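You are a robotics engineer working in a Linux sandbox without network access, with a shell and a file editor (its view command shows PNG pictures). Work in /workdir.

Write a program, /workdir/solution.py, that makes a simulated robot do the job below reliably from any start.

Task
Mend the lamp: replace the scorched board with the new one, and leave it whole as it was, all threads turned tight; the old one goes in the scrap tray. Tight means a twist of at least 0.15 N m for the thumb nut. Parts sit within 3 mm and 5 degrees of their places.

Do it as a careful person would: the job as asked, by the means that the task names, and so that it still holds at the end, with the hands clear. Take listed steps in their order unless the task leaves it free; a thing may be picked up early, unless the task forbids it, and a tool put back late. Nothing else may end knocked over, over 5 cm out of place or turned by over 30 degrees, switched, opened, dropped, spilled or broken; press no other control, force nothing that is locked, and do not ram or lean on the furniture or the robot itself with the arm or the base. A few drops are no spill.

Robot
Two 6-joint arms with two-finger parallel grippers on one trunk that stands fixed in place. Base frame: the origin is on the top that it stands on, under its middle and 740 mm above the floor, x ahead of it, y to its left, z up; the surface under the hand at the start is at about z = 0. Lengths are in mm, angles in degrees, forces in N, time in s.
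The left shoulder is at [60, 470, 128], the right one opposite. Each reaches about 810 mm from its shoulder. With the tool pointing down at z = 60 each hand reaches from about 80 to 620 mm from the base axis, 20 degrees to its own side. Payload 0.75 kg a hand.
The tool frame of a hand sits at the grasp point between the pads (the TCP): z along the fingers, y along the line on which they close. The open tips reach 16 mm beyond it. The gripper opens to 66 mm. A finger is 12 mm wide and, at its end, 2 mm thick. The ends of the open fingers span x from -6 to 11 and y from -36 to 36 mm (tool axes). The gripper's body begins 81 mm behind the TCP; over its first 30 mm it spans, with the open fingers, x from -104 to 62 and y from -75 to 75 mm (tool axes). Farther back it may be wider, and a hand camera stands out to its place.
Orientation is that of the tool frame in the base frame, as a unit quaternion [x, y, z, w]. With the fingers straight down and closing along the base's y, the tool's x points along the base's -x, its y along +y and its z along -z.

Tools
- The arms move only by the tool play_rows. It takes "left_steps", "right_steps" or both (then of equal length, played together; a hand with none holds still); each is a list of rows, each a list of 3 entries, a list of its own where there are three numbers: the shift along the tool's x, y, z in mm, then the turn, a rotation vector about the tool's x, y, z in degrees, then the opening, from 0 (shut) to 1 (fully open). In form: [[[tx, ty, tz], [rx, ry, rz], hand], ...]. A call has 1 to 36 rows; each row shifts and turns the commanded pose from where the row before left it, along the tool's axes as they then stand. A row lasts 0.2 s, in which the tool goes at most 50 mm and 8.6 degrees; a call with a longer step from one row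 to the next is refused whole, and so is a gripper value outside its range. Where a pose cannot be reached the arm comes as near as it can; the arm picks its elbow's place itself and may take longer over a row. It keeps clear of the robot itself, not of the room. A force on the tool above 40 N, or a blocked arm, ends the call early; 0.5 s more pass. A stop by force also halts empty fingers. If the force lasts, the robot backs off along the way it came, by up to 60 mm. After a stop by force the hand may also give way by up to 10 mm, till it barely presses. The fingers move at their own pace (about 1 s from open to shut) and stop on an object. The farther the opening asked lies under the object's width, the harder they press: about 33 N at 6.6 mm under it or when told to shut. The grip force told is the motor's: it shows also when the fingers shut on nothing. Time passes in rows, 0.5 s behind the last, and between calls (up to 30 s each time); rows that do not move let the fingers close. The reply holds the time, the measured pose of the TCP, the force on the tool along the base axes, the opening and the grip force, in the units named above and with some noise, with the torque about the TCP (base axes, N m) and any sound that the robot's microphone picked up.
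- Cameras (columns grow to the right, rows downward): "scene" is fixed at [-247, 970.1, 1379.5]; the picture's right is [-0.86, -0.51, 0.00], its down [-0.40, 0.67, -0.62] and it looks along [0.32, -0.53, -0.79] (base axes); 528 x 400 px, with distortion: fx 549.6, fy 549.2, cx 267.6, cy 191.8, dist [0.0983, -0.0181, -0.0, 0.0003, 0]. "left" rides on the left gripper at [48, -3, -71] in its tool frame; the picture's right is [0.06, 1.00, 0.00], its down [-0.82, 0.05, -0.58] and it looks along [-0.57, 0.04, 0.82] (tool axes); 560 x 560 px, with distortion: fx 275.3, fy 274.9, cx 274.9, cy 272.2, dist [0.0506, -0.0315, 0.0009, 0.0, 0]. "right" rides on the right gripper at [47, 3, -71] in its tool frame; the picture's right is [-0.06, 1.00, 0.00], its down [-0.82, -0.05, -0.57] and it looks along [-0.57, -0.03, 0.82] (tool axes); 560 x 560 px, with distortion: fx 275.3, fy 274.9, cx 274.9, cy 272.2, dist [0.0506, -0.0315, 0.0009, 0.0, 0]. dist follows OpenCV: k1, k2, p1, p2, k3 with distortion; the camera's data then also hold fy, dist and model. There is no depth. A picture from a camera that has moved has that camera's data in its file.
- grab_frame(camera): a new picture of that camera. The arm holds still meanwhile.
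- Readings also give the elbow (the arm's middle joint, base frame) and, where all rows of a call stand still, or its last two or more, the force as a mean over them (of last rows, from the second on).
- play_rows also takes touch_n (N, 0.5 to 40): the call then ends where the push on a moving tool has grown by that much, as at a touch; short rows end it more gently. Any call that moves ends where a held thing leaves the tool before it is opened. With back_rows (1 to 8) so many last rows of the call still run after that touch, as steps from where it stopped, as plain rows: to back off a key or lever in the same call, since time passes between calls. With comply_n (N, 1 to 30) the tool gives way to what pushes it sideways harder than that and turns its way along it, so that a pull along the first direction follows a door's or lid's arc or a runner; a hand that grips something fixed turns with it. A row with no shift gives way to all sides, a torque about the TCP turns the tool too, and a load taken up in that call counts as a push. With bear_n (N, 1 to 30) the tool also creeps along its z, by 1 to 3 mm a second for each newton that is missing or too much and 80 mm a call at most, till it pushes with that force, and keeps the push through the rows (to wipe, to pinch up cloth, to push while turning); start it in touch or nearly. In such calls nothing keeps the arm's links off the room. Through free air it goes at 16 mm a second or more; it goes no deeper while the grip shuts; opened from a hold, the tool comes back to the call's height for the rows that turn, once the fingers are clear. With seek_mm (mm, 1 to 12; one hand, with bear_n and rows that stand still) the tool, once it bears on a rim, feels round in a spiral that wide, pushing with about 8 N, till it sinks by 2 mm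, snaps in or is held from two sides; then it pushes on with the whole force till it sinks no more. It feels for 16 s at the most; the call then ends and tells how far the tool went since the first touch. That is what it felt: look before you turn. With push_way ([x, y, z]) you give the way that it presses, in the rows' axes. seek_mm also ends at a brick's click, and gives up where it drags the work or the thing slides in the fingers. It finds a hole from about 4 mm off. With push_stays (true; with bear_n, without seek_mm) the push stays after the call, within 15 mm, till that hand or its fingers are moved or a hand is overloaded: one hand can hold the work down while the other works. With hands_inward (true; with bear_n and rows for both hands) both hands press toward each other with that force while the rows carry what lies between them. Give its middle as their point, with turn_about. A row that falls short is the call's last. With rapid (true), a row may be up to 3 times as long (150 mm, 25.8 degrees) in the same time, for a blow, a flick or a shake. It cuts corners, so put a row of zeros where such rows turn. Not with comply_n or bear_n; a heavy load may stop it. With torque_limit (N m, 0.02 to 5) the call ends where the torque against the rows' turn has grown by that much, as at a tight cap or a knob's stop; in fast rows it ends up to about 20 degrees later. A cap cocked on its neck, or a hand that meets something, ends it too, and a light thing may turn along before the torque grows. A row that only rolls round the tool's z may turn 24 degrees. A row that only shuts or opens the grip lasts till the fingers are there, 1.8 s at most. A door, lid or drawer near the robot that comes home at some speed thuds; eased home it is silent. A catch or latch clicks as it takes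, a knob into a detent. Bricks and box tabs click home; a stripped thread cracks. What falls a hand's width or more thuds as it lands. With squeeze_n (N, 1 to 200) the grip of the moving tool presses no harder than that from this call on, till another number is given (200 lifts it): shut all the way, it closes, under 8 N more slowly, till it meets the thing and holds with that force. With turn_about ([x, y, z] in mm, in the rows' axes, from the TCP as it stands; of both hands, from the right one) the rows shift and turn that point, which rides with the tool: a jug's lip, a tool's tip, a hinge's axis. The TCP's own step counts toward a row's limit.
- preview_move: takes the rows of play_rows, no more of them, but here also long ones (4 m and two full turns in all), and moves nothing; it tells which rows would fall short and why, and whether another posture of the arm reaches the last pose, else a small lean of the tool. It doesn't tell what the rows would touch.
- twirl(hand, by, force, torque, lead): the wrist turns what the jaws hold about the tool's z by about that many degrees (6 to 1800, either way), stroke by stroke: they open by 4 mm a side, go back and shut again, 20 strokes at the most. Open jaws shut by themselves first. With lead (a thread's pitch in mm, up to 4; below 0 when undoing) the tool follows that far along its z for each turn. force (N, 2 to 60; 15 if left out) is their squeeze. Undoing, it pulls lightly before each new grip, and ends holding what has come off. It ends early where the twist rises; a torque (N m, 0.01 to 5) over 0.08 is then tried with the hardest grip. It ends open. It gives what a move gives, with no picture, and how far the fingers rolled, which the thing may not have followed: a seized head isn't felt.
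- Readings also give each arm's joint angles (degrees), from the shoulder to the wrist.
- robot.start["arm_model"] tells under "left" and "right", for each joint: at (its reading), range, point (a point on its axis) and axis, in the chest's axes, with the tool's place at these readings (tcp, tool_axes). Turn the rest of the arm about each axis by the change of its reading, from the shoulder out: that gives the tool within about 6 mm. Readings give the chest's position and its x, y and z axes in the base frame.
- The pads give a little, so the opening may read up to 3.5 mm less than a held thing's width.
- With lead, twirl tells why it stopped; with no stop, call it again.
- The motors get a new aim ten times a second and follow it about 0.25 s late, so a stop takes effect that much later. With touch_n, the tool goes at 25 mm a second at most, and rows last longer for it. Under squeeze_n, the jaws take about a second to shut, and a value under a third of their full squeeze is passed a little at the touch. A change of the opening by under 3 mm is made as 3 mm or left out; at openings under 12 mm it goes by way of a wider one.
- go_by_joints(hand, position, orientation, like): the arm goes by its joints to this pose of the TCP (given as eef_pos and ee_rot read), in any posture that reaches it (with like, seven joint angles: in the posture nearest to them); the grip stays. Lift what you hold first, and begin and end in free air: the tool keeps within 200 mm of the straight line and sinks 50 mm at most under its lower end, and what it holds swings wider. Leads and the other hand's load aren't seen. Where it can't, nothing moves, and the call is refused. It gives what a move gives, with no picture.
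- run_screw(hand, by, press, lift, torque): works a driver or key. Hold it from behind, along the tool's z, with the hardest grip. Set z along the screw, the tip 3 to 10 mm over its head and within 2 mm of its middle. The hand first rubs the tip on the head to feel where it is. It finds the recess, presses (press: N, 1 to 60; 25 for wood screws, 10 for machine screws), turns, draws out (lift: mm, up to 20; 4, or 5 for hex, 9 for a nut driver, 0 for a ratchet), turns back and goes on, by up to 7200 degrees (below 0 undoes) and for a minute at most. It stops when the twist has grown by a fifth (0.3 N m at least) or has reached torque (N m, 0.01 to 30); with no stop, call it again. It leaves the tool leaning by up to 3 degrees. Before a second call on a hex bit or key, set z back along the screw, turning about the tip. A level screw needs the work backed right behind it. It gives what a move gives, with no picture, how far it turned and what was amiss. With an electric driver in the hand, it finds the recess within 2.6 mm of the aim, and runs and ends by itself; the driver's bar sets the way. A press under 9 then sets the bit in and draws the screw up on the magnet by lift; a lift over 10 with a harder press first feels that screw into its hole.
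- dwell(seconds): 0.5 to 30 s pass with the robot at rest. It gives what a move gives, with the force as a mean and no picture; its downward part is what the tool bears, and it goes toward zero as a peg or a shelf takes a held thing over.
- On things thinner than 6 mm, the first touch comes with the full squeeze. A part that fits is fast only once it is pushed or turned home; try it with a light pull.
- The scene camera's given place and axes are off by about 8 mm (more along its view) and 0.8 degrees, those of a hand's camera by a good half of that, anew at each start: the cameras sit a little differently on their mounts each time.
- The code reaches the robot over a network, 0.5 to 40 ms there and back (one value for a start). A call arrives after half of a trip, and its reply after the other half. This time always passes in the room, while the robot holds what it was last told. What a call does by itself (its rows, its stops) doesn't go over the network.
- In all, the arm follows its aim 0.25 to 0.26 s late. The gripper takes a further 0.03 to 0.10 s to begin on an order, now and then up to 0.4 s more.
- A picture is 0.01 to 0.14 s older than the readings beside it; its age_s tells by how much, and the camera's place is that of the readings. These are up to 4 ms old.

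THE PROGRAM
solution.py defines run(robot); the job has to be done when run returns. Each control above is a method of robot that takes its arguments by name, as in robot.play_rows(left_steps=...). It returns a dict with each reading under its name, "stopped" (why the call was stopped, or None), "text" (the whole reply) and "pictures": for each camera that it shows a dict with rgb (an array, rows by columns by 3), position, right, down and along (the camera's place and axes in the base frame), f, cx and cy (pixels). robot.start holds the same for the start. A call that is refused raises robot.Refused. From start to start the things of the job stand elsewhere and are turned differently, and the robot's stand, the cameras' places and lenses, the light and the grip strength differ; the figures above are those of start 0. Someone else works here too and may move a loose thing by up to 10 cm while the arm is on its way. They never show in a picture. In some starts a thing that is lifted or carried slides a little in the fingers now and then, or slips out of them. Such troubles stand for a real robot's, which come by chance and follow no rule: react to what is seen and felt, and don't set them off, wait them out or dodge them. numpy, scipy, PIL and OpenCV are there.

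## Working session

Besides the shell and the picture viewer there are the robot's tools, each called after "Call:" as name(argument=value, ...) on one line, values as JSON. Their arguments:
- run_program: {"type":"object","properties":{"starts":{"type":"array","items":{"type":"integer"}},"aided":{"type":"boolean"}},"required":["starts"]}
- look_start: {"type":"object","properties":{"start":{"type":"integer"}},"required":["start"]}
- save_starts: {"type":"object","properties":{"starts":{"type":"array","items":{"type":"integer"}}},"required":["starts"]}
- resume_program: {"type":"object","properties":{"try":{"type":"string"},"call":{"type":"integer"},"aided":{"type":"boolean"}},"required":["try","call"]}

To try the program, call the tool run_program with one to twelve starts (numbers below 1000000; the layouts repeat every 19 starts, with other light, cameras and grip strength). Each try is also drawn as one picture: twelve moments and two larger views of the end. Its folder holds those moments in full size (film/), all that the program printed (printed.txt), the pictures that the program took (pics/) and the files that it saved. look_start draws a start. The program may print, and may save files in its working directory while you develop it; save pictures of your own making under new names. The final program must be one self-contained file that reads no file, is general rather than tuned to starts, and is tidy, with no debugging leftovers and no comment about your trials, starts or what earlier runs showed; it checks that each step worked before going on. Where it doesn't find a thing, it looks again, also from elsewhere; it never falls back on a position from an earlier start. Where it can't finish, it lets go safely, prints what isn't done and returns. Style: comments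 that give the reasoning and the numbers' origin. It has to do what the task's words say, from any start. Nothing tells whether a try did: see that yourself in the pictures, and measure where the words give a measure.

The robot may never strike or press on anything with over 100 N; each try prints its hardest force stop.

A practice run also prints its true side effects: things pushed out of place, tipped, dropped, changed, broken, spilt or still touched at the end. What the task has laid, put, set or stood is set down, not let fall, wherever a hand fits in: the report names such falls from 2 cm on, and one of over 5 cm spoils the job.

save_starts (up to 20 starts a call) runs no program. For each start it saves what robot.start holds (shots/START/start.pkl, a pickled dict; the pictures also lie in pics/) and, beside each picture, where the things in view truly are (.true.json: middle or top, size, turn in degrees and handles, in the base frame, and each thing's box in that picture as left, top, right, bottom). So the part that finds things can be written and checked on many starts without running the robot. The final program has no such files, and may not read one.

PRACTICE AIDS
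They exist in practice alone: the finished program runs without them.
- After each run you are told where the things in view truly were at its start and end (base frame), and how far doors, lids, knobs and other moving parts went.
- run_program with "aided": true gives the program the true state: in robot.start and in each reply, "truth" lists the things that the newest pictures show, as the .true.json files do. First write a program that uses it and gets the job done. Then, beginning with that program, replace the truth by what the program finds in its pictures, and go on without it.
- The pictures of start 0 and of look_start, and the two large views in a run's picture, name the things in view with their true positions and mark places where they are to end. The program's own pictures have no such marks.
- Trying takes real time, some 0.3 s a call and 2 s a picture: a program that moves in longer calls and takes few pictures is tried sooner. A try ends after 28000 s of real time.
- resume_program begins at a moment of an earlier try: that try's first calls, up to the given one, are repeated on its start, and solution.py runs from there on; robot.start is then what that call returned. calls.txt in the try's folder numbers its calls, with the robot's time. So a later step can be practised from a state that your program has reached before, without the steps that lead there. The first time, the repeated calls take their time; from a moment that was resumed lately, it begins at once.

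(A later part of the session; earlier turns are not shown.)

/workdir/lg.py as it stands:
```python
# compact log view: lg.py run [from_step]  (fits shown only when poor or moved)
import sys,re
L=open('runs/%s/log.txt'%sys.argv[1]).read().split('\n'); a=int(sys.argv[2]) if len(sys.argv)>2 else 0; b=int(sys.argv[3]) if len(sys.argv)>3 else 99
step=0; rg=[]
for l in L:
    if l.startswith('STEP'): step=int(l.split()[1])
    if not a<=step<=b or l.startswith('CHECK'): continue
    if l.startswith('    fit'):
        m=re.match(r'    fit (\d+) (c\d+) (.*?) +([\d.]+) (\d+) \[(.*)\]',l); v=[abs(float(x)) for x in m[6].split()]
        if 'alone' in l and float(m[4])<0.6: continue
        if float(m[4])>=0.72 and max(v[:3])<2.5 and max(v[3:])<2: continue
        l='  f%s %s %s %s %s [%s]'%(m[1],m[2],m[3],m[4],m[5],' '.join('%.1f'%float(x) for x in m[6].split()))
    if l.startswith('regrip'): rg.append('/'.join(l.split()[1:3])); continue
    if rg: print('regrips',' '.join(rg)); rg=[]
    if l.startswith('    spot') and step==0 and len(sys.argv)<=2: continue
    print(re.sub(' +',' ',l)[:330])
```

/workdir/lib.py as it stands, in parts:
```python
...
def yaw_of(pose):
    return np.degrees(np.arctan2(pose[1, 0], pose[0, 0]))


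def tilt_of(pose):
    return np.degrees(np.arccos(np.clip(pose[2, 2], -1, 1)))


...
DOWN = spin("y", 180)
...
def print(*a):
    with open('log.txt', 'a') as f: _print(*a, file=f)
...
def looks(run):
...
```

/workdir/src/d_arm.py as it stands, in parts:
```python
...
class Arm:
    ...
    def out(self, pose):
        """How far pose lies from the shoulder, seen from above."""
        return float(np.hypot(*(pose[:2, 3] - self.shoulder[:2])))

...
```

Call:
run_program(starts=[274,275,276,277,278,279,280,281,282,283,284,285])

```text
start 274: the program ran to its end; ended at 865 s after 653 calls; force stops 0; side effects: none; picture: runs/060_start274/film.png
truly, at the start (base frame, mm): lamp case middle [211.0, 46.0, 33.0], turned -110.0 degrees; new board middle [235.0, 281.0, 6.0], turned -27.0 degrees; lamp reflector middle [211.0, 46.0, 41.0], turned -110.0 degrees; lamp lens middle [211.0, 46.0, 57.0], turned -110.0 degrees; thumb nut middle [245.0, 143.0, 63.0], turned -110.0 degrees; thumb nut middle [176.0, -51.0, 63.0], turned -110.0 degrees; scrap tray top [327.0, -257.0, 4.0], turned -59.0 degrees; scrap tray middle [327.0, -257.0, 14.0], turned -59.0 degrees; leaflet middle [592.0, 41.0, 133.0], turned -101.0 degrees
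truly, at the end (base frame, mm): lamp case middle [203.0, 50.0, 33.0], turned -111.0 degrees; lamp reflector middle [202.0, 50.0, 41.0], turned -110.0 degrees; lamp lens middle [202.0, 50.0, 57.0], turned -110.0 degrees; thumb nut middle [239.0, 147.0, 63.0], turned 110.0 degrees; thumb nut middle [166.0, -46.0, 63.0], turned 118.0 degrees; scorched board middle [328.0, -257.0, 10.0], turned -59.0 degrees; scrap tray top [327.0, -257.0, 4.0], turned -59.0 degrees; scrap tray middle [327.0, -257.0, 14.0], turned -59.0 degrees

start 275: the program ran to its end; ended at 861 s after 623 calls; force stops 0; side effects: none; picture: runs/060_start275/film.png
truly, at the start (base frame, mm): lamp case middle [333.0, 29.0, 33.0], turned -156.0 degrees; new board middle [221.0, 384.0, 6.0], turned -88.0 degrees; lamp reflector middle [333.0, 29.0, 41.0], turned -156.0 degrees; lamp lens middle [333.0, 29.0, 57.0], turned -156.0 degrees; thumb nut middle [427.0, 71.0, 63.0], turned -156.0 degrees; thumb nut middle [239.0, -13.0, 63.0], turned -156.0 degrees; scrap tray top [174.0, -203.0, 4.0], turned -56.0 degrees; scrap tray middle [174.0, -203.0, 14.0], turned -56.0 degrees; leaflet middle [625.0, 181.0, 133.0], turned -89.0 degrees
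truly, at the end (base frame, mm): lamp case middle [330.0, 36.0, 33.0], turned -155.0 degrees; lamp reflector middle [329.0, 36.0, 41.0], turned -155.0 degrees; lamp lens middle [331.0, 36.0, 57.0], turned -155.0 degrees; thumb nut middle [423.0, 79.0, 63.0], turned 82.0 degrees; thumb nut middle [236.0, -6.0, 63.0], turned 92.0 degrees; scorched board middle [179.0, -200.0, 10.0], turned -56.0 degrees; scrap tray top [178.0, -199.0, 4.0], turned -56.0 degrees; scrap tray middle [178.0, -199.0, 14.0], turned -56.0 degrees

start 276: the program ran to its end; ended at 872 s after 630 calls; force stops 0; side effects: none; picture: runs/060_start276/film.png
truly, at the start (base frame, mm): lamp case middle [242.0, 99.0, 33.0], turned -107.0 degrees; new board middle [403.0, 206.0, 6.0], turned -120.0 degrees; lamp reflector middle [242.0, 99.0, 41.0], turned -107.0 degrees; lamp lens middle [242.0, 99.0, 57.0], turned -107.0 degrees; thumb nut middle [272.0, 198.0, 63.0], turned -107.0 degrees; thumb nut middle [212.0, 1.0, 63.0], turned -107.0 degrees; scrap tray top [243.0, -225.0, 4.0], turned -124.0 degrees; leaflet middle [608.0, 11.0, 133.0], turned -101.0 degrees; scrap tray middle [243.0, -225.0, 14.0], turned -124.0 degrees
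truly, at the end (base frame, mm): lamp case middle [238.0, 102.0, 33.0], turned -108.0 degrees; lamp reflector middle [239.0, 102.0, 41.0], turned -108.0 degrees; lamp lens middle [239.0, 102.0, 57.0], turned -108.0 degrees; thumb nut middle [270.0, 200.0, 63.0], turned 101.0 degrees; thumb nut middle [205.0, 4.0, 63.0], turned 134.0 degrees; scorched board middle [248.0, -226.0, 10.0], turned -124.0 degrees; scrap tray top [248.0, -226.0, 4.0], turned -124.0 degrees; scrap tray middle [248.0, -226.0, 14.0], turned -124.0 degrees

start 277: the program ran to its end; ended at 867 s after 656 calls; force stops 0; side effects: none; picture: runs/060_start277/film.png
truly, at the start (base frame, mm): lamp case middle [263.0, 96.0, 33.0], turned -77.0 degrees; new board middle [302.0, 404.0, 6.0], turned 119.0 degrees; lamp reflector middle [263.0, 96.0, 41.0], turned -77.0 degrees; lamp lens middle [263.0, 96.0, 57.0], turned -77.0 degrees; thumb nut middle [240.0, 197.0, 63.0], turned -77.0 degrees; thumb nut middle [285.0, -4.0, 63.0], turned -77.0 degrees; scrap tray top [257.0, -199.0, 4.0], turned -116.0 degrees; scrap tray middle [257.0, -199.0, 14.0], turned -116.0 degrees; leaflet middle [634.0, 210.0, 133.0], turned -101.0 degrees
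truly, at the end (base frame, mm): lamp case middle [255.0, 98.0, 33.0], turned -81.0 degrees; lamp reflector middle [255.0, 98.0, 41.0], turned -81.0 degrees; lamp lens middle [255.0, 99.0, 57.0], turned -81.0 degrees; thumb nut middle [238.0, 200.0, 63.0], turned 157.0 degrees; thumb nut middle [271.0, -4.0, 63.0], turned 165.0 degrees; scorched board middle [253.0, -196.0, 10.0], turned -116.0 degrees; scrap tray top [254.0, -197.0, 4.0], turned -116.0 degrees; scrap tray middle [254.0, -197.0, 14.0], turned -116.0 degrees

start 278: the program ran to its end; ended at 871 s after 628 calls; force stops 0; side effects: none; picture: runs/060_start278/film.png
truly, at the start (base frame, mm): lamp case middle [339.0, 129.0, 33.0], turned -112.0 degrees; new board middle [223.0, 398.0, 6.0], turned 123.0 degrees; lamp reflector middle [339.0, 129.0, 41.0], turned -112.0 degrees; lamp lens middle [339.0, 129.0, 57.0], turned -112.0 degrees; thumb nut middle [378.0, 224.0, 63.0], turned -112.0 degrees; thumb nut middle [300.0, 33.0, 63.0], turned -112.0 degrees; scrap tray top [245.0, -191.0, 4.0], turned -82.0 degrees; scrap tray middle [245.0, -191.0, 14.0], turned -82.0 degrees; leaflet middle [571.0, 111.0, 133.0], turned -84.0 degrees
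truly, at the end (base frame, mm): lamp case middle [329.0, 135.0, 33.0], turned -115.0 degrees; lamp reflector middle [330.0, 134.0, 41.0], turned -115.0 degrees; lamp lens middle [330.0, 134.0, 57.0], turned -115.0 degrees; thumb nut middle [372.0, 228.0, 63.0], turned 150.0 degrees; thumb nut middle [286.0, 41.0, 63.0], turned 133.0 degrees; scorched board middle [241.0, -191.0, 10.0], turned -82.0 degrees; scrap tray top [241.0, -192.0, 4.0], turned -82.0 degrees; scrap tray middle [241.0, -192.0, 14.0], turned -82.0 degrees

start 279: the program ran to its end; ended at 921 s after 684 calls; force stops 0; side effects: none; picture: runs/060_start279/film.png
truly, at the start (base frame, mm): lamp case middle [311.0, 41.0, 33.0], turned -68.0 degrees; new board middle [298.0, 317.0, 6.0], turned -124.0 degrees; lamp reflector middle [311.0, 41.0, 41.0], turned -68.0 degrees; lamp lens middle [311.0, 41.0, 57.0], turned -68.0 degrees; thumb nut middle [272.0, 137.0, 63.0], turned -68.0 degrees; thumb nut middle [349.0, -54.0, 63.0], turned -68.0 degrees; scrap tray top [235.0, -251.0, 4.0], turned -128.0 degrees; scrap tray middle [235.0, -251.0, 14.0], turned -128.0 degrees; leaflet middle [620.0, -18.0, 133.0], turned -73.0 degrees
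truly, at the end (base frame, mm): lamp case middle [306.0, 37.0, 33.0], turned -68.0 degrees; lamp reflector middle [306.0, 38.0, 41.0], turned -68.0 degrees; lamp lens middle [306.0, 38.0, 57.0], turned -68.0 degrees; thumb nut middle [268.0, 133.0, 63.0], turned 167.0 degrees; thumb nut middle [345.0, -58.0, 63.0], turned 166.0 degrees; scorched board middle [231.0, -247.0, 10.0], turned -128.0 degrees; scrap tray top [232.0, -248.0, 4.0], turned -128.0 degrees; scrap tray middle [232.0, -248.0, 14.0], turned -128.0 degrees

start 280: the program ran to its end; ended at 964 s after 726 calls; force stops 0; side effects: none; picture: runs/060_start280/film.png
truly, at the start (base frame, mm): lamp case middle [188.0, 87.0, 33.0], turned -93.0 degrees; new board middle [302.0, 322.0, 6.0], turned 145.0 degrees; lamp reflector middle [188.0, 87.0, 41.0], turned -93.0 degrees; lamp lens middle [188.0, 87.0, 57.0], turned -93.0 degrees; thumb nut middle [193.0, 189.0, 63.0], turned -93.0 degrees; thumb nut middle [183.0, -16.0, 63.0], turned -93.0 degrees; scrap tray top [211.0, -201.0, 4.0], turned -70.0 degrees; scrap tray middle [211.0, -201.0, 14.0], turned -70.0 degrees; leaflet middle [504.0, 151.0, 133.0], turned -90.0 degrees
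truly, at the end (base frame, mm): lamp case middle [179.0, 91.0, 33.0], turned -96.0 degrees; lamp reflector middle [178.0, 91.0, 41.0], turned -96.0 degrees; lamp lens middle [179.0, 91.0, 57.0], turned -96.0 degrees; thumb nut middle [190.0, 193.0, 63.0], turned 132.0 degrees; thumb nut middle [168.0, -12.0, 63.0], turned 144.0 degrees; scorched board middle [210.0, -201.0, 10.0], turned -71.0 degrees; scrap tray top [211.0, -201.0, 4.0], turned -70.0 degrees; scrap tray middle [211.0, -201.0, 14.0], turned -70.0 degrees; leaflet middle [504.0, 151.0, 133.0], turned -90.0 degrees

start 281: the program ran to its end; ended at 623 s after 450 calls; force stops 0; side effects: none; picture: runs/060_start281/film.png
truly, at the start (base frame, mm): lamp case middle [310.0, 136.0, 33.0], turned -119.0 degrees; new board middle [294.0, 376.0, 6.0], turned 120.0 degrees; lamp reflector middle [310.0, 136.0, 41.0], turned -119.0 degrees; lamp lens middle [310.0, 136.0, 57.0], turned -119.0 degrees; thumb nut middle [359.0, 226.0, 63.0], turned -119.0 degrees; thumb nut middle [260.0, 45.0, 63.0], turned -119.0 degrees; scrap tray top [250.0, -208.0, 4.0], turned -110.0 degrees; scrap tray middle [250.0, -208.0, 14.0], turned -110.0 degrees; leaflet middle [583.0, 94.0, 133.0], turned -77.0 degrees
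truly, at the end (base frame, mm): lamp case middle [309.0, 136.0, 33.0], turned -119.0 degrees; new board middle [294.0, 376.0, 6.0], turned 120.0 degrees; lamp reflector middle [149.0, 255.0, 9.0], turned -134.0 degrees; lamp lens middle [404.0, 540.0, 8.0], turned -74.0 degrees; thumb nut middle [323.0, 528.0, 8.0], turned -175.0 degrees; thumb nut middle [336.0, 457.0, 8.0], turned -162.0 degrees; scorched board middle [88.0, -7.0, 6.0], turned -103.0 degrees; scrap tray top [250.0, -208.0, 4.0], turned -110.0 degrees; scrap tray middle [250.0, -208.0, 14.0], turned -110.0 degrees

start 282: the program ran to its end; ended at 872 s after 638 calls; force stops 0; side effects: none; picture: runs/060_start282/film.png
truly, at the start (base frame, mm): lamp case middle [245.0, 94.0, 33.0], turned -86.0 degrees; new board middle [273.0, 347.0, 6.0], turned 63.0 degrees; lamp reflector middle [245.0, 94.0, 41.0], turned -86.0 degrees; lamp lens middle [245.0, 94.0, 57.0], turned -86.0 degrees; thumb nut middle [238.0, 197.0, 63.0], turned -86.0 degrees; thumb nut middle [252.0, -9.0, 63.0], turned -86.0 degrees; scrap tray top [252.0, -185.0, 4.0], turned -27.0 degrees; scrap tray middle [252.0, -185.0, 14.0], turned -27.0 degrees; leaflet middle [599.0, 27.0, 133.0], turned -95.0 degrees
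truly, at the end (base frame, mm): lamp case middle [240.0, 96.0, 33.0], turned -87.0 degrees; lamp reflector middle [240.0, 97.0, 41.0], turned -87.0 degrees; lamp lens middle [241.0, 96.0, 57.0], turned -87.0 degrees; thumb nut middle [235.0, 199.0, 63.0], turned 152.0 degrees; thumb nut middle [246.0, -7.0, 63.0], turned 132.0 degrees; scorched board middle [253.0, -184.0, 10.0], turned 153.0 degrees; scrap tray top [252.0, -185.0, 4.0], turned -27.0 degrees; scrap tray middle [252.0, -185.0, 14.0], turned -27.0 degrees

start 283: the program ran to its end; ended at 922 s after 686 calls; force stops 0; side effects: none; picture: runs/060_start283/film.png
truly, at the start (base frame, mm): lamp case middle [301.0, 63.0, 33.0], turned -84.0 degrees; new board middle [215.0, 341.0, 6.0], turned 103.0 degrees; lamp reflector middle [301.0, 63.0, 41.0], turned -84.0 degrees; lamp lens middle [301.0, 63.0, 57.0], turned -84.0 degrees; thumb nut middle [290.0, 166.0, 63.0], turned -84.0 degrees; thumb nut middle [311.0, -39.0, 63.0], turned -84.0 degrees; scrap tray top [282.0, -221.0, 4.0], turned -111.0 degrees; scrap tray middle [282.0, -221.0, 14.0], turned -111.0 degrees; leaflet middle [551.0, 177.0, 133.0], turned -88.0 degrees
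truly, at the end (base frame, mm): lamp case middle [302.0, 61.0, 33.0], turned -84.0 degrees; lamp reflector middle [302.0, 62.0, 41.0], turned -84.0 degrees; lamp lens middle [302.0, 62.0, 57.0], turned -85.0 degrees; thumb nut middle [292.0, 164.0, 63.0], turned 173.0 degrees; thumb nut middle [313.0, -41.0, 63.0], turned 162.0 degrees; scorched board middle [276.0, -219.0, 10.0], turned -112.0 degrees; scrap tray top [276.0, -219.0, 4.0], turned -112.0 degrees; scrap tray middle [276.0, -219.0, 14.0], turned -112.0 degrees; leaflet middle [551.0, 177.0, 133.0], turned -88.0 degrees

start 284: the program ran to its end; ended at 860 s after 628 calls; force stops 0; side effects: none; picture: runs/060_start284/film.png
truly, at the start (base frame, mm): lamp case middle [276.0, 182.0, 33.0], turned -93.0 degrees; new board middle [400.0, 254.0, 6.0], turned -71.0 degrees; lamp reflector middle [276.0, 182.0, 41.0], turned -93.0 degrees; lamp lens middle [276.0, 182.0, 57.0], turned -93.0 degrees; thumb nut middle [281.0, 285.0, 63.0], turned -93.0 degrees; thumb nut middle [272.0, 79.0, 63.0], turned -93.0 degrees; scrap tray top [288.0, -112.0, 4.0], turned -108.0 degrees; scrap tray middle [288.0, -112.0, 14.0], turned -108.0 degrees
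truly, at the end (base frame, mm): lamp case middle [272.0, 183.0, 33.0], turned -93.0 degrees; lamp reflector middle [272.0, 182.0, 41.0], turned -93.0 degrees; lamp lens middle [272.0, 182.0, 57.0], turned -93.0 degrees; thumb nut middle [278.0, 286.0, 63.0], turned 141.0 degrees; thumb nut middle [266.0, 80.0, 63.0], turned 108.0 degrees; scorched board middle [287.0, -111.0, 10.0], turned -108.0 degrees; scrap tray top [288.0, -112.0, 4.0], turned -108.0 degrees; scrap tray middle [288.0, -112.0, 14.0], turned -108.0 degrees

start 285: the program ran to its end; ended at 887 s after 646 calls; force stops 0; side effects: none; picture: runs/060_start285/film.png
truly, at the start (base frame, mm): lamp case middle [359.0, 108.0, 33.0], turned -120.0 degrees; new board middle [205.0, 326.0, 6.0], turned 113.0 degrees; lamp reflector middle [359.0, 108.0, 41.0], turned -120.0 degrees; lamp lens middle [359.0, 108.0, 57.0], turned -120.0 degrees; thumb nut middle [411.0, 197.0, 63.0], turned -120.0 degrees; thumb nut middle [306.0, 19.0, 63.0], turned -120.0 degrees; scrap tray top [315.0, -210.0, 4.0], turned -109.0 degrees; scrap tray middle [315.0, -210.0, 14.0], turned -109.0 degrees; leaflet middle [613.0, 164.0, 133.0], turned -91.0 degrees
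truly, at the end (base frame, mm): lamp case middle [351.0, 114.0, 33.0], turned -120.0 degrees; lamp reflector middle [352.0, 113.0, 41.0], turned -120.0 degrees; lamp lens middle [351.0, 114.0, 57.0], turned -120.0 degrees; thumb nut middle [402.0, 203.0, 63.0], turned 127.0 degrees; thumb nut middle [299.0, 25.0, 63.0], turned 109.0 degrees; scorched board middle [312.0, -209.0, 10.0], turned -109.0 degrees; scrap tray top [312.0, -209.0, 4.0], turned -109.0 degrees; scrap tray middle [312.0, -209.0, 14.0], turned -109.0 degrees
```

```bash
cd /workdir && python3 lg.py 060_start281 6 | head -120; grep -hE "Could not|Not done|Traceback" runs/060_*/log.txt | sort | uniq -c
```

```text
STEP 6 lay the scorched board in the scrap tray call 236 t 330
lift scorched board [-0.12 -0.05 10.36 -0.07 -0.01 -0.16] [0.5, -2.0, -6.0]
lower scorched board 6 [5.17 5.16] [-0.93 -0.31 0.83 0.05 0.2 -0.15]
lower scorched board -1.5 [0.85 1.32] [-0.97 0.3 -1.08 0.29 0.16 -0.19]
 spot 184 c285 scrap tray 0.9 39 [ 261.13 -201.45 -1.14] 73.6 0.8 0.21s
 spot 185 c285 scrap tray 0.92 34 [ 244.91 -195.09 1.72] 73.5 0.9 0.21s
 spot 186 c285 scrap tray 0.96 68 [ 244.96 -203.61 1.77] 73.4 0.6 0.21s
 spot 187 c285 scrap tray 0.97 88 [ 242.32 -209.24 -0.55] 73.3 0.5 0.20s
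 spot 203 c287 scrap tray 0.98 118 [ 249.38 -203. -0.56] 73.4 0.7 0.11s
 spot 204 c289 scrap tray 0.98 99 [ 248.52 -204.01 -0.55] 73.4 0.7 0.13s
 spot 205 c291 scrap tray 0.98 107 [ 252.5 -203.57 -1.24] 73.4 0.7 0.12s
 spot 206 c293 scrap tray 0.97 79 [ 252.61 -204.86 -0.78] 73.3 1.0 0.12s
 spot 207 c295 scrap tray 0.97 92 [ 248.48 -203.37 -0.69] 73.4 0.5 0.11s
cal right 5 [ 0. -0.31 0.2 -0.07 0.38 3.04 0.02 -0.01 -0.07 -0.12 -0.05 -0.06 -3.24 -1.53 -2.96] 8.2
 f214 c300 scorched board 0.99 240 [-7.1 -1.3 -1.0 0.0 0.0 1.0]
 f221 c302 scorched board 0.0 0 [-0.3 -0.1 0.1 0.0 0.0 -0.0]
Could not lay the scorched board in the scrap tray: the scorched board is not between the fingers.
STEP 6 lay the scorched board in the scrap tray call 307 t 422
 f228 c313 scorched board 0.0 0 [0.1 -0.3 -0.0 0.0 -0.0 -0.1]
 spot 229 c316 scorched board 0.99 250 [86.3 -5.52 -1.03] -102.7 0.0 0.16s
Could not lay the scorched board in the scrap tray: the fingers missed the scorched board.
STEP 6 lay the scorched board in the scrap tray call 334 t 459
Could not lay the scorched board in the scrap tray: the fingers missed the scorched board.
STEP 6 lay the scorched board in the scrap tray call 353 t 484
Could not lay the scorched board in the scrap tray: the fingers missed the scorched board.
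STEP 6 lay the scorched board in the scrap tray call 372 t 512
Could not lay the scorched board in the scrap tray: the fingers missed the scorched board.
STEP 6 lay the scorched board in the scrap tray call 391 t 538
Could not lay the scorched board in the scrap tray: the fingers missed the scorched board.
STEP 6 lay the scorched board in the scrap tray call 410 t 565
Could not lay the scorched board in the scrap tray: the fingers missed the scorched board.
STEP 6 lay the scorched board in the scrap tray call 429 t 592
Could not lay the scorched board in the scrap tray: the fingers missed the scorched board.
Not done: lay the scorched board in the scrap tray; fit the new board; put back the reflector; put back the lens; turn the first nut tight; turn the second nut tight; slide the lamp back to its place; look the lamp over.
END call 450 t 623.5

      7 Could not lay the scorched board in the scrap tray: the fingers missed the scorched board.
      1 Could not lay the scorched board in the scrap tray: the scorched board is not between the fingers.
      2 Could not put back the reflector: stopped in row 6 (left hand): the held thing left the tool; the commanded pose is now the measured one.
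      1 Could not put back the reflector: stopped in row 9 (left hand): the held thing left the tool; the commanded pose is now the measured one.
      1 Could not take off the lens: stopped in row 7 (left hand): the held thing left the tool; the commanded pose is now the measured one.
      1 Could not turn the second nut tight: the second nut is not between the fingers.
      1 Not done: lay the scorched board in the scrap tray; fit the new board; put back the reflector; put back the lens; turn the first nut tight; turn the second nut tight; slide the lamp back to its place; look the lamp over.
```

View /workdir/runs/060_start281/film.png

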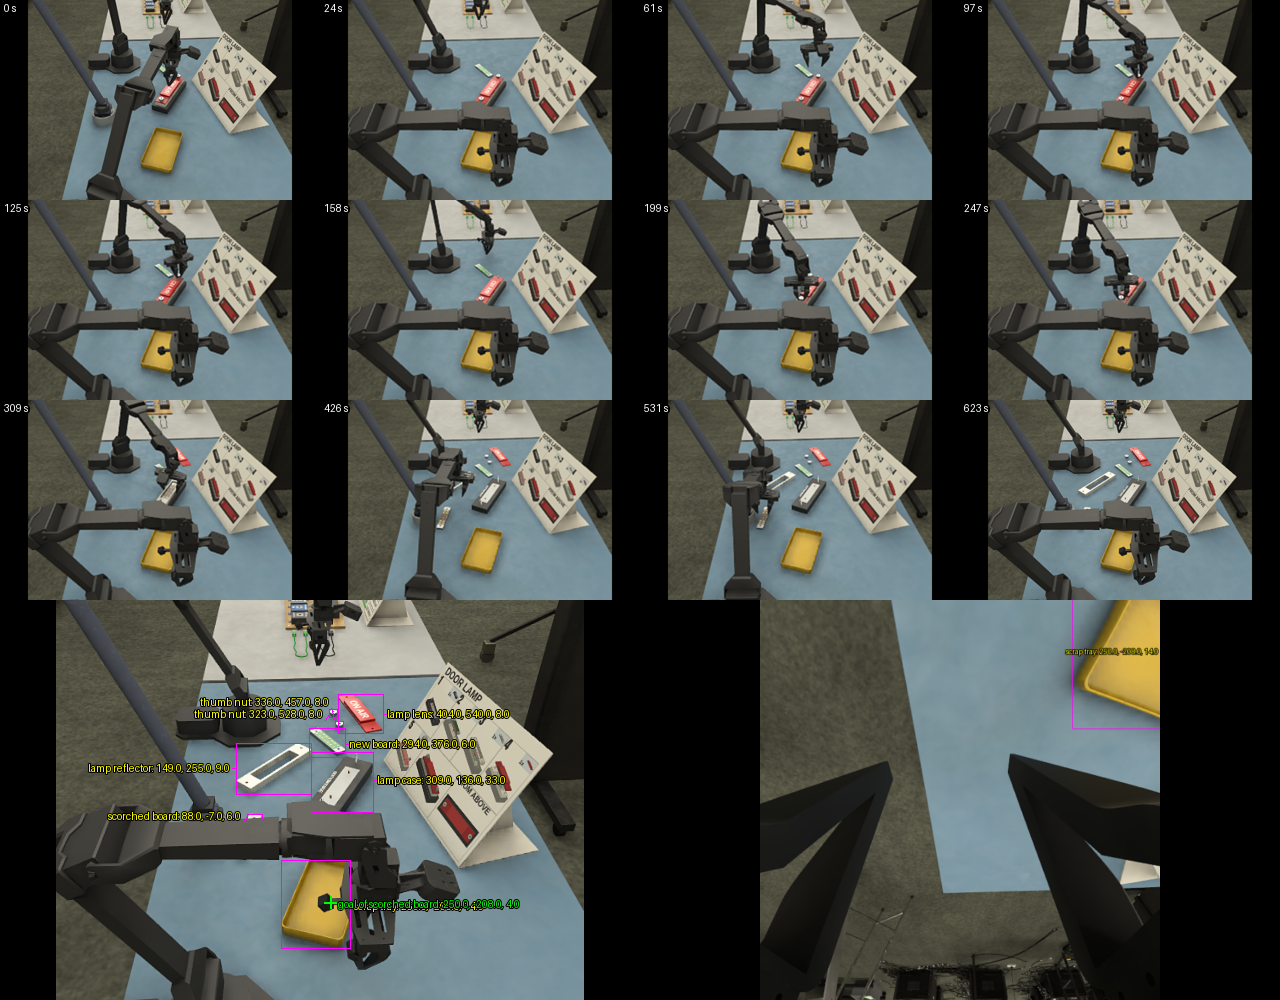

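```bash
cd /workdir && sed -n '/STEP 6/,$p' runs/060_start281/log.txt | head -60 | cut -c1-220; sed -n '255,335p' runs/060_start281/calls.txt | cut -c1-200
```

```text
STEP 6 lay the scorched board in the scrap tray call 236 t 330
CHECKPOINT 6 call 236 t 330.3
    fit 177 c243 scorched board 0.99 218 [ 0.07 -0.27  0.21 -0.    0.04 -0.16] 0.01s
    fit 178 c245 scorched board 0.99 218 [ 0.03 -0.04  0.39  0.    0.06  0.01] 0.02s
lift scorched board [-0.12 -0.05 10.36 -0.07 -0.01 -0.16] [0.5, -2.0, -6.0]
    fit 179 c252 scorched board 0.99 204 [-0.09  0.1  -0.54  0.12  0.03  0.03] 0.01s
    fit 180 c257 scorched board 0.99 200 [-0.02 -0.11  0.01 -0.13  0.   -0.12] 0.01s
    fit 181 c259 scorched board 0.99 206 [ 0.02  0.07 -0.12  0.09 -0.11 -0.  ] 0.01s
lower scorched board 6 [5.17 5.16] [-0.93 -0.31  0.83  0.05  0.2  -0.15]
    fit 182 c261 scorched board 0.99 207 [ 0.02 -0.    0.05  0.01 -0.13 -0.  ] 0.01s
lower scorched board -1.5 [0.85 1.32] [-0.97  0.3  -1.08  0.29  0.16 -0.19]
    fit 183 c264 scorched board 0.99 228 [-0.1   0.77  0.36  0.01 -0.04  0.17] 0.02s
    spot 184 c285 scrap tray 0.9 39 [ 261.13 -201.45   -1.14] 73.6 0.8 0.21s
    spot 185 c285 scrap tray 0.92 34 [ 244.91 -195.09    1.72] 73.5 0.9 0.21s
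    spot 186 c285 scrap tray 0.96 68 [ 244.96 -203.61    1.77] 73.4 0.6 0.21s
    spot 187 c285 scrap tray 0.97 88 [ 242.32 -209.24   -0.55] 73.3 0.5 0.20s
    spot 203 c287 scrap tray 0.98 118 [ 249.38 -203.     -0.56] 73.4 0.7 0.11s
    spot 204 c289 scrap tray 0.98 99 [ 248.52 -204.01   -0.55] 73.4 0.7 0.13s
    spot 205 c291 scrap tray 0.98 107 [ 252.5  -203.57   -1.24] 73.4 0.7 0.12s
    spot 206 c293 scrap tray 0.97 79 [ 252.61 -204.86   -0.78] 73.3 1.0 0.12s
    spot 207 c295 scrap tray 0.97 92 [ 248.48 -203.37   -0.69] 73.4 0.5 0.11s
cal right 5 [ 0.   -0.31  0.2  -0.07  0.38  3.04  0.02 -0.01 -0.07 -0.12 -0.05 -0.06 -3.24 -1.53 -2.96] 8.2
    fit 214 c300 scorched board 0.99 240 [-7.06 -1.33 -1.04  0.    0.02  1.03] 0.13s
    fit 221 c302 scorched board 0.0 0 [-0.33 -0.1   0.06  0.    0.   -0.02] 0.13s
Could not lay the scorched board in the scrap tray: the scorched board is not between the fingers.
STEP 6 lay the scorched board in the scrap tray call 307 t 422
    fit 228 c313 scorched board 0.0 0 [ 0.09 -0.35 -0.02  0.   -0.   -0.14] 0.13s
    spot 229 c316 scorched board 0.99 250 [86.3  -5.52 -1.03] -102.7 0.0 0.16s
    fit 230 c321 scorched board 0.99 228 [-0.04 -0.8  -0.95  0.   -0.    0.05] 0.02s
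    fit 231 c323 scorched board 0.99 224 [0.08 0.   0.16 0.   0.01 0.05] 0.02s
Could not lay the scorched board in the scrap tray: the fingers missed the scorched board.
STEP 6 lay the scorched board in the scrap tray call 334 t 459
    fit 232 c340 scorched board 0.99 227 [-0.21  0.13  0.05  0.    0.02 -0.05] 0.02s
    fit 233 c342 scorched board 0.99 225 [ 0.19 -0.17 -0.19  0.   -0.01 -0.03] 0.02s
Could not lay the scorched board in the scrap tray: the fingers missed the scorched board.
STEP 6 lay the scorched board in the scrap tray call 353 t 484
    fit 234 c359 scorched board 0.99 227 [-0.1   0.    0.25  0.    0.01  0.01] 0.02s
    fit 235 c361 scorched board 0.99 229 [ 0.01  0.   -0.12 -0.    0.   -0.03] 0.02s
Could not lay the scorched board in the scrap tray: the fingers missed the scorched board.
STEP 6 lay the scorched board in the scrap tray call 372 t 512
    fit 236 c378 scorched board 0.99 228 [-0.03 -0.11  0.12  0.    0.01 -0.01] 0.02s
    fit 237 c380 scorched board 0.99 227 [ 0.25  0.17 -0.4   0.    0.01  0.05] 0.02s
Could not lay the scorched board in the scrap tray: the fingers missed the scorched board.
STEP 6 lay the scorched board in the scrap tray call 391 t 538
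    fit 238 c397 scorched board 0.99 228 [-0.23  0.14  0.33  0.    0.01 -0.04] 0.02s
    fit 239 c399 scorched board 0.99 227 [ 0.02 -0.09 -0.07  0.    0.01  0.01] 0.02s
Could not lay the scorched board in the scrap tray: the fingers missed the scorched board.
STEP 6 lay the scorched board in the scrap tray call 410 t 565
    fit 240 c416 scorched board 0.99 229 [ 0.1  -0.04  0.06  0.    0.01 -0.04] 0.02s
    fit 241 c418 scorched board 0.99 227 [-0.08 -0.19 -0.04  0.   -0.    0.03] 0.02s
Could not lay the scorched board in the scrap tray: the fingers missed the scorched board.
STEP 6 lay the scorched board in the scrap tray call 429 t 592
    fit 242 c435 scorched board 0.99 226 [-0.01  0.34 -0.11  0.    0.01  0.06] 0.02s
    fit 243 c437 scorched board 0.99 221 [ 0.28 -0.12 -0.07  0.01  0.01 -0.02] 0.02s
Could not lay the scorched board in the scrap tray: the fingers missed the scorched board.
Not done: lay the scorched board in the scrap tray; fit the new board; put back the reflector; put back the lens; turn the first nut tight; turn the second nut tight; slide the lamp back to its place; look the lamp over.
END call 450 t 623.5
255 351.7 s go_by_joints
256 353.9 s play_rows
257 353.9 s grab_frame
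258 356.2 s play_rows
259 356.2 s grab_frame
260 357.5 s play_rows
261 357.6 s grab_frame
262 358.5 s play_rows
263 360.6 s play_rows
264 360.6 s grab_frame
265 362.4 s play_rows
266 366.5 s play_rows
267 368.2 s play_rows
268 369.3 s play_rows
269 369.3 s grab_frame
270 371.0 s play_rows
271 371.1 s grab_frame
272 373.5 s play_rows
273 373.5 s grab_frame
274 375.6 s play_rows
275 375.6 s grab_frame
276 377.9 s play_rows
277 377.9 s grab_frame
278 380.1 s play_rows
279 380.1 s grab_frame
280 382.0 s play_rows
281 382.0 s grab_frame
282 383.9 s play_rows
283 383.9 s grab_frame
284 386.3 s play_rows
285 386.3 s grab_frame
286 390.9 s play_rows
287 390.9 s grab_frame
288 394.3 s play_rows
289 394.3 s grab_frame
290 400.0 s play_rows
291 400.0 s grab_frame
292 404.5 s play_rows
293 404.5 s grab_frame
294 407.7 s play_rows
295 407.7 s grab_frame
296 408.7 s play_rows
297 411.6 s play_rows
298 412.4 s go_by_joints
299 414.1 s play_rows
300 414.1 s grab_frame
301 416.4 s play_rows
302 416.4 s grab_frame
303 417.2 s go_by_joints
304 418.3 s play_rows
305 419.1 s go_by_joints
306 420.2 s play_rows
307 422.5 s play_rows
308 423.6 s play_rows
309 424.8 s play_rows
310 426.0 s play_rows
311 426.7 s go_by_joints
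312 428.4 s play_rows
313 428.4 s grab_frame
314 430.1 s play_rows
315 432.2 s play_rows
316 432.2 s grab_frame
317 433.1 s play_rows
318 435.2 s play_rows
319 436.0 s go_by_joints
320 437.7 s play_rows
321 437.7 s grab_frame
322 438.8 s play_rows
323 438.8 s grab_frame
324 442.0 s play_rows
325 445.3 s play_rows
326 448.2 s play_rows
327 451.1 s play_rows
328 452.1 s play_rows
329 453.6 s play_rows
330 454.3 s go_by_joints
331 455.4 s play_rows
332 456.1 s go_by_joints
333 457.2 s play_rows
334 458.8 s play_rows
335 459.9 s play_rows
```

```bash
cd /workdir && python3 pk.py v/a.png 4 330 060_start281:262 060_start281:266 060_start281:300 060_start281:302 060_start281:313 060_start281:316 060_start281:320 060_start281:322; cat pk.py
```

```text
# pk.py out cols scale run:call[:x0,y0,x1,y1] ... montage of program pictures by call number (or overlay oNNN)
from lib import *
import sys
ims=[]; cache={}
for a in sys.argv[4:]:
    t=a.split(':'); run='runs/'+t[0]
    if t[1][0]=='o': im=cv2.resize(cv2.imread('%s/%s.jpg'%(run,t[1])),None,fx=1,fy=1); k=2; lab=t[1]
    else:
        if run not in cache: cache[run]=looks(run)
        p=min(cache[run],key=lambda p:abs(p.n-int(t[1]))); im=cv2.resize(p.rgb[:,:,::-1],None,fx=2,fy=2,interpolation=cv2.INTER_CUBIC); lab='c%d'%p.n
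    if len(t)>2: x0,y0,x1,y1=[2*int(v) for v in t[2].split(',')]; im=im[y0:y1,x0:x1]
    s=int(sys.argv[3]); im=cv2.resize(im,(s,s),interpolation=cv2.INTER_AREA); cv2.putText(im,t[0][4:]+' '+lab,(4,16),0,.5,(0,255,255),1); ims.append(im)
c=int(sys.argv[2])
while len(ims)%c: ims.append(ims[0]*0)
cv2.imwrite(sys.argv[1],np.vstack([np.hstack(ims[i:i+c]) for i in range(0,len(ims),c)]))
```

View /workdir/v/a.png

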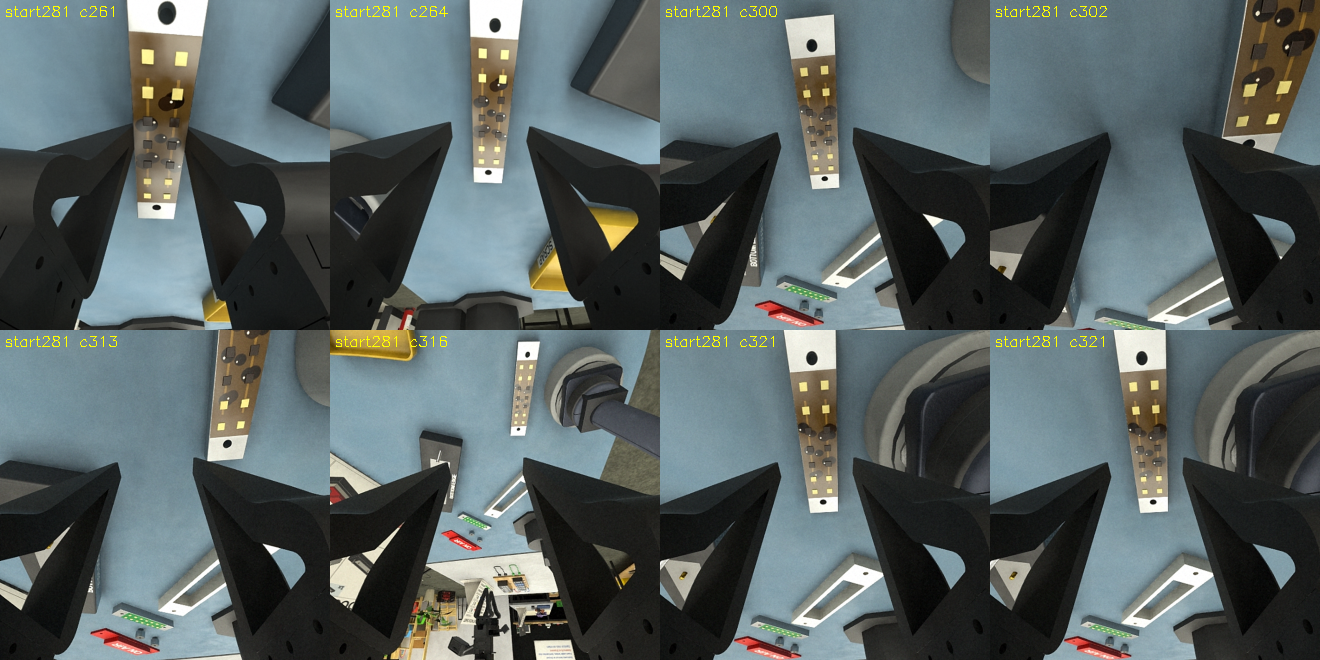

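```bash
cd /workdir && python3 - <<'E'
from lib import *
L=looks('runs/060_start281')
for p in L:
    if 255<p.n<345: print(p.n,p.side,p.hand[:3,3].round(1),round(yaw_of(p.hand@DOWN),1),round(tilt_of(p.hand@DOWN),1),p.joints.round(1),p.width)
E
cp runs/060_start281/map.png v/m.png
```

```text
257 left [149.9  29.3  46.4] -105.0 0.4 [ 78.4  24.9  90.9  -3.2  66.2 -25.1] 29.2
259 left [150.8  30.1  23.2] -104.8 0.3 [ 78.4  26.8  92.6  -3.6  62.6 -24.8] 29.2
261 left [150.8  29.6  19.1] -104.8 0.4 [ 78.4  27.2  92.8  -3.5  61.9 -24.8] 29.2
264 left [150.4  30.1  61.6] -105.2 0.2 [ 78.3  23.7  89.6  -3.3  68.9 -25.3] 47.0
269 right [ 277.6 -369.   249.2] 25.0 25.0 [ 24.9  -6.7  97.2  -0.  114.5  -0.1] 23.5
271 right [ 277.6 -369.   249.2] 25.0 25.0 [ 24.9  -6.7  97.2  -0.  114.5  -0.1] 65.9
273 right [ 322.8 -207.9  338.3] 45.1 19.8 [44.8 -7.8 79.8  0.2 88.3 -0.3] 65.9
275 right [ 186.7 -123.5  341.2] 69.9 19.9 [69.8 -8.1 79.5  0.1 88.7 -0.1] 65.9
277 right [  79.3 -272.   319. ] 84.9 0.1 [ 84.5 -27.3  98.5  -0.1 108.9  -0.5] 65.9
279 right [ 200.3 -329.5  319.1] 44.9 0.0 [ 45.1 -27.4  98.6  -0.  108.9   0.1] 65.9
281 right [ 282.1 -410.7  318.4] 15.0 0.0 [ 14.9 -21.9  94.5   0.  107.4  -0.1] 65.9
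283 right [ 254.  -522.5  321.5] -14.9 0.1 [-15.2 -26.8  97.6   0.  109.3  -0.3] 65.9
285 right [ 428.8 -440.6  341.2] 4.9 19.9 [ 4.6 -7.9 79.3 -0.1 88.7 -0.3] 65.9
287 right [ 225.8 -233.8  228.7] 55.0 0.1 [ 55.  -13.4 104.4  -0.1  88.9  -0.1] 65.9
289 right [ 250.7 -253.2  178.7] 132.0 0.1 [ 48.7 -12.4 113.1  -0.1  79.3 -83.4] 65.9
291 right [ 242.9 -157.3  188.8] -23.5 0.2 [59.6  1.1 96.2  0.1 82.9 83.1] 65.9
293 right [ 256.1 -197.4  166.6] 91.4 8.2 [ 54.2  -8.3 111.7   0.1  68.5 -37. ] 65.9
295 right [ 236.8 -238.6  159. ] 16.1 4.9 [ 52.6  -7.9 112.4  -0.   80.3  36.4] 65.9
300 right [150.   29.1  67.9] 75.3 0.3 [79.8 34.5 70.1 -0.1 75.4  1.5] 44.0
302 right [151.6  36.7  16.8] 76.3 0.2 [79.8 39.4 71.6 -0.1 68.9  0.5] 44.0
313 right [151.9  36.   67.9] 76.4 0.1 [79.7 35.8 67.8 -0.  76.1  0.3] 44.0
316 right [131.9 -63.7 251.7] 80.1 15.0 [80.   0.7 86.2  0.1 77.9 -3.2] 44.0
321 right [86.5 -5.1 67.9] 77.2 0.1 [86.7 26.2 84.2  0.1 69.4  6.4] 44.0
323 right [86.5 -5.9 52.3] 77.2 0.1 [86.7 27.3 85.7  0.1 66.9  6.4] 44.0
340 right [85.8 -7.3 67.9] 77.2 0.1 [86.8 25.8 84.9 -0.  69.1  6.6] 44.3
342 right [85.9 -5.4 48.2] 77.2 0.1 [86.8 27.6 86.   0.  66.3  6.6] 44.3
```

```bash
cd /workdir && for r in 030 047 049 051 053 054 060; do for d in runs/${r}_*; do n=$(grep -cE "^    spot" $d/log.txt); awk -v d=$d '/^STEP/{s=$2} /^Could not/{print d, "step",s, substr($0,1,130)}' $d/log.txt; done; done | grep -v "060_start281" | cut -c6-; echo; python3 - <<'E'
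import glob,re
# searches outside the survey/calibration: spot lines of parts other than the case/tray
for d in sorted(glob.glob('/workdir/runs/0[3-6][0-9]_start*')):
    if d.split('/')[-1][:3] not in ('030','047','049','051','053','054','060'): continue
    step=0; out=[]
    for l in open(d+'/log.txt'):
        if l.startswith('STEP'): step=int(l.split()[1])
        m=re.match(r'    spot \d+ (c\d+) (.*?) ([\d.]+) \d+ \[(.*?)\]',l)
        if m and step>0 and m[2] not in('lamp case','scrap tray'): out.append((step,m[1],m[2]))
    if out: print(d.split('/')[-1],out[:2],len(out))
E
```

```text
030_start207 step 7 Could not put back the reflector: stopped in row 6 (left hand): the held thing left the tool; the commanded pose is now the measur
030_start207 step 7 Could not put back the reflector: the reflector is not to be seen.
030_start207 step 7 Could not put back the reflector: the reflector is not to be seen.
030_start207 step 7 Could not put back the reflector: the reflector is not to be seen.
030_start207 step 7 Could not put back the reflector: the reflector is not to be seen.
030_start207 step 7 Could not put back the reflector: the reflector is not to be seen.
047_start210 step 7 Could not put back the reflector: the reflector is not between the fingers.
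047_start212 step 10 Could not turn the second nut tight: the second nut does not go on.
047_start214 step 10 Could not turn the second nut tight: the second nut is not to be seen in the fingers.
047_start214 step 10 Could not turn the second nut tight: the second nut is not to be seen in the fingers.
047_start214 step 10 Could not turn the second nut tight: the second nut is not to be seen in the fingers.
047_start214 step 10 Could not turn the second nut tight: the second nut is not to be seen in the fingers.
047_start214 step 10 Could not turn the second nut tight: the second nut is not to be seen in the fingers.
047_start214 step 10 Could not turn the second nut tight: the second nut is not to be seen in the fingers.
047_start215 step 6 Could not fit the new board: stopped in row 9 (left hand): the held thing left the tool; the commanded pose is now the measured on
047_start216 step 6 Could not fit the new board: the new board does not go on.
047_start221 step 10 Could not turn the second nut tight: the second nut does not go on.
049_start224 step 4 Could not take off the reflector: stopped in row 9 (left hand): the held thing left the tool; the commanded pose is now the measur
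049_start224 step 9 Could not turn the first nut tight: the first nut does not go on.
049_start226 step 10 Could not turn the second nut tight: the second nut does not go on.
049_start226 step 10 Could not turn the second nut tight: the second nut is not between the fingers.
049_start226 step 10 Could not turn the second nut tight: the fingers do not get to the second nut.
049_start226 step 10 Could not turn the second nut tight: the fingers do not get to the second nut.
049_start228 step 6 Could not fit the new board: stopped in row 5 (left hand): the held thing left the tool; the commanded pose is now the measured on
049_start228 step 6 Could not fit the new board: the new board is not to be seen.
049_start228 step 10 Could not turn the second nut tight: the second nut does not go on.
049_start230 step 8 Could not put back the lens: stopped in row 9 (left hand): the held thing left the tool; the commanded pose is now the measured on
049_start233 step 6 Could not fit the new board: stopped in row 3 (left hand): the force on the tool passed its limit at 42 N (the readings are from a
049_start235 step 3 Could not take off the lens: something lies under the lens.
049_start235 step 3 Could not take off the lens: something lies under the lens.
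049_start235 step 3 Could not take off the lens: stopped in row 8 (left hand): the force on the tool passed its limit at 40 N (the readings are from a
049_start235 step 3 Could not take off the lens: stopped in row 8 (left hand): the force on the tool passed its limit at 40 N (the readings are from a
049_start235 step 3 Could not take off the lens: stopped in row 8 (left hand): the force on the tool passed its limit at 40 N (the readings are from a
049_start235 step 3 Could not take off the lens: stopped in row 9 (left hand): the force on the tool passed its limit at 40 N (the readings are from a
049_start235 step 3 Could not take off the lens: something lies under the lens.
049_start235 step 4 Could not take off the reflector: the fingers do not get to the reflector.
049_start235 step 4 Could not take off the reflector: the fingers do not get to the reflector.
049_start235 step 4 Could not take off the reflector: the fingers do not get to the reflector.
049_start235 step 4 Could not take off the reflector: the fingers do not get to the reflector.
049_start235 step 4 Could not take off the reflector: the lamp case is not to be seen.
049_start235 step 4 Could not take off the reflector: the fingers do not get to the reflector.
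049_start235 step 4 Could not take off the reflector: the fingers do not get to the reflector.
049_start235 step 4 Could not take off the reflector: the fingers do not get to the reflector.
049_start237 step 5 Could not lay the scorched board in the scrap tray: the scorched board does not come off.
051_start243 step 9 Could not turn the first nut tight: the first nut does not sit in its place.
051_start243 step 9 Could not turn the first nut tight: the first nut is not to be seen.
051_start243 step 9 Could not turn the first nut tight: the first nut is not to be seen.
051_start243 step 9 Could not turn the first nut tight: the first nut is not to be seen.
051_start243 step 9 Could not turn the first nut tight: the first nut is not to be seen.
051_start243 step 9 Could not turn the first nut tight: the first nut is not to be seen.
051_start243 step 9 Could not turn the first nut tight: the first nut is not to be seen.
051_start243 step 9 Could not turn the first nut tight: the first nut is not to be seen.
051_start244 step 6 Could not fit the new board: the new board does not go on.
051_start244 step 9 Could not turn the first nut tight: the first nut does not go on.
051_start249 step 8 Could not put back the lens: the lens does not go on.
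053_start250 step 6 Could not fit the new board: stopped in row 6 (left hand): the held thing left the tool; the commanded pose is now the measured on
053_start256 step 1 Could not take off the first nut: the first nut is not to be seen in the fingers.
053_start256 step 2 Could not take off the second nut: the second nut is not to be seen in the fingers.
053_start256 step 5 Could not lay the scorched board in the scrap tray: the scorched board does not come off.
053_start259 step 3 Could not take off the lens: stopped in row 7 (left hand): the held thing left the tool; the commanded pose is now the measured on
053_start259 step 6 Could not fit the new board: the new board does not go on.
054_start271 step 6 Could not fit the new board: stopped in row 3 (left hand): the force on the tool passed its limit at 42 N (the readings are from a
060_start274 step 4 Could not take off the lens: stopped in row 7 (left hand): the held thing left the tool; the commanded pose is now the measured on
060_start280 step 8 Could not put back the reflector: stopped in row 6 (left hand): the held thing left the tool; the commanded pose is now the measur
060_start280 step 8 Could not put back the reflector: stopped in row 6 (left hand): the held thing left the tool; the commanded pose is now the measur
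060_start283 step 8 Could not put back the reflector: stopped in row 9 (left hand): the held thing left the tool; the commanded pose is now the measur
060_start284 step 11 Could not turn the second nut tight: the second nut is not between the fingers.

030_start200 [(5, 'c287', 'scorched board')] 1
030_start201 [(5, 'c294', 'scorched board')] 1
030_start203 [(5, 'c312', 'scorched board')] 1
030_start207 [(5, 'c311', 'scorched board'), (7, 'c403', 'reflector')] 8
030_start209 [(5, 'c286', 'scorched board')] 1
047_start210 [(5, 'c313', 'scorched board'), (7, 'c395', 'reflector')] 2
047_start212 [(5, 'c291', 'scorched board')] 1
047_start213 [(5, 'c292', 'scorched board')] 1
047_start219 [(5, 'c284', 'scorched board')] 1
047_start220 [(5, 'c288', 'scorched board')] 1
049_start222 [(5, 'c316', 'scorched board'), (8, 'c422', 'lens')] 2
049_start223 [(7, 'c363', 'reflector')] 1
049_start226 [(5, 'c318', 'scorched board'), (7, 'c383', 'reflector')] 2
049_start228 [(5, 'c298', 'scorched board')] 1
049_start229 [(5, 'c319', 'scorched board')] 1
049_start235 [(3, 'c346', 'lens'), (3, 'c348', 'lens')] 3
049_start237 [(5, 'c347', 'scorched board')] 1
051_start238 [(5, 'c282', 'scorched board')] 1
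051_start239 [(5, 'c293', 'scorched board')] 1
051_start241 [(10, 'c566', 'second nut')] 1
051_start243 [(9, 'c457', 'first nut'), (9, 'c475', 'first nut')] 57
051_start245 [(5, 'c318', 'scorched board')] 1
051_start246 [(10, 'c525', 'second nut')] 1
051_start247 [(5, 'c288', 'scorched board')] 1
051_start248 [(5, 'c318', 'scorched board')] 1
051_start249 [(5, 'c316', 'scorched board'), (10, 'c576', 'second nut')] 2
053_start250 [(5, 'c291', 'scorched board')] 1
053_start252 [(6, 'c274', 'new board')] 1
053_start257 [(5, 'c294', 'scorched board')] 1
053_start258 [(5, 'c288', 'scorched board')] 1
053_start260 [(7, 'c383', 'reflector')] 1
053_start261 [(5, 'c284', 'scorched board')] 1
054_start264 [(5, 'c318', 'scorched board')] 1
054_start265 [(5, 'c290', 'scorched board')] 1
054_start266 [(5, 'c287', 'scorched board')] 1
054_start267 [(5, 'c324', 'scorched board')] 1
054_start268 [(7, 'c391', 'reflector')] 1
054_start271 [(6, 'c290', 'new board')] 1
054_start272 [(6, 'c360', 'new board')] 1
054_start273 [(5, 'c329', 'scorched board')] 1
060_start274 [(8, 'c377', 'reflector')] 1
060_start276 [(6, 'c298', 'scorched board')] 1
060_start277 [(6, 'c293', 'scorched board')] 1
060_start280 [(8, 'c348', 'reflector'), (8, 'c381', 'reflector')] 3
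060_start281 [(6, 'c316', 'scorched board')] 1
060_start283 [(6, 'c313', 'scorched board')] 1
060_start284 [(11, 'c528', 'second nut')] 1
060_start285 [(6, 'c295', 'scorched board')] 1
```

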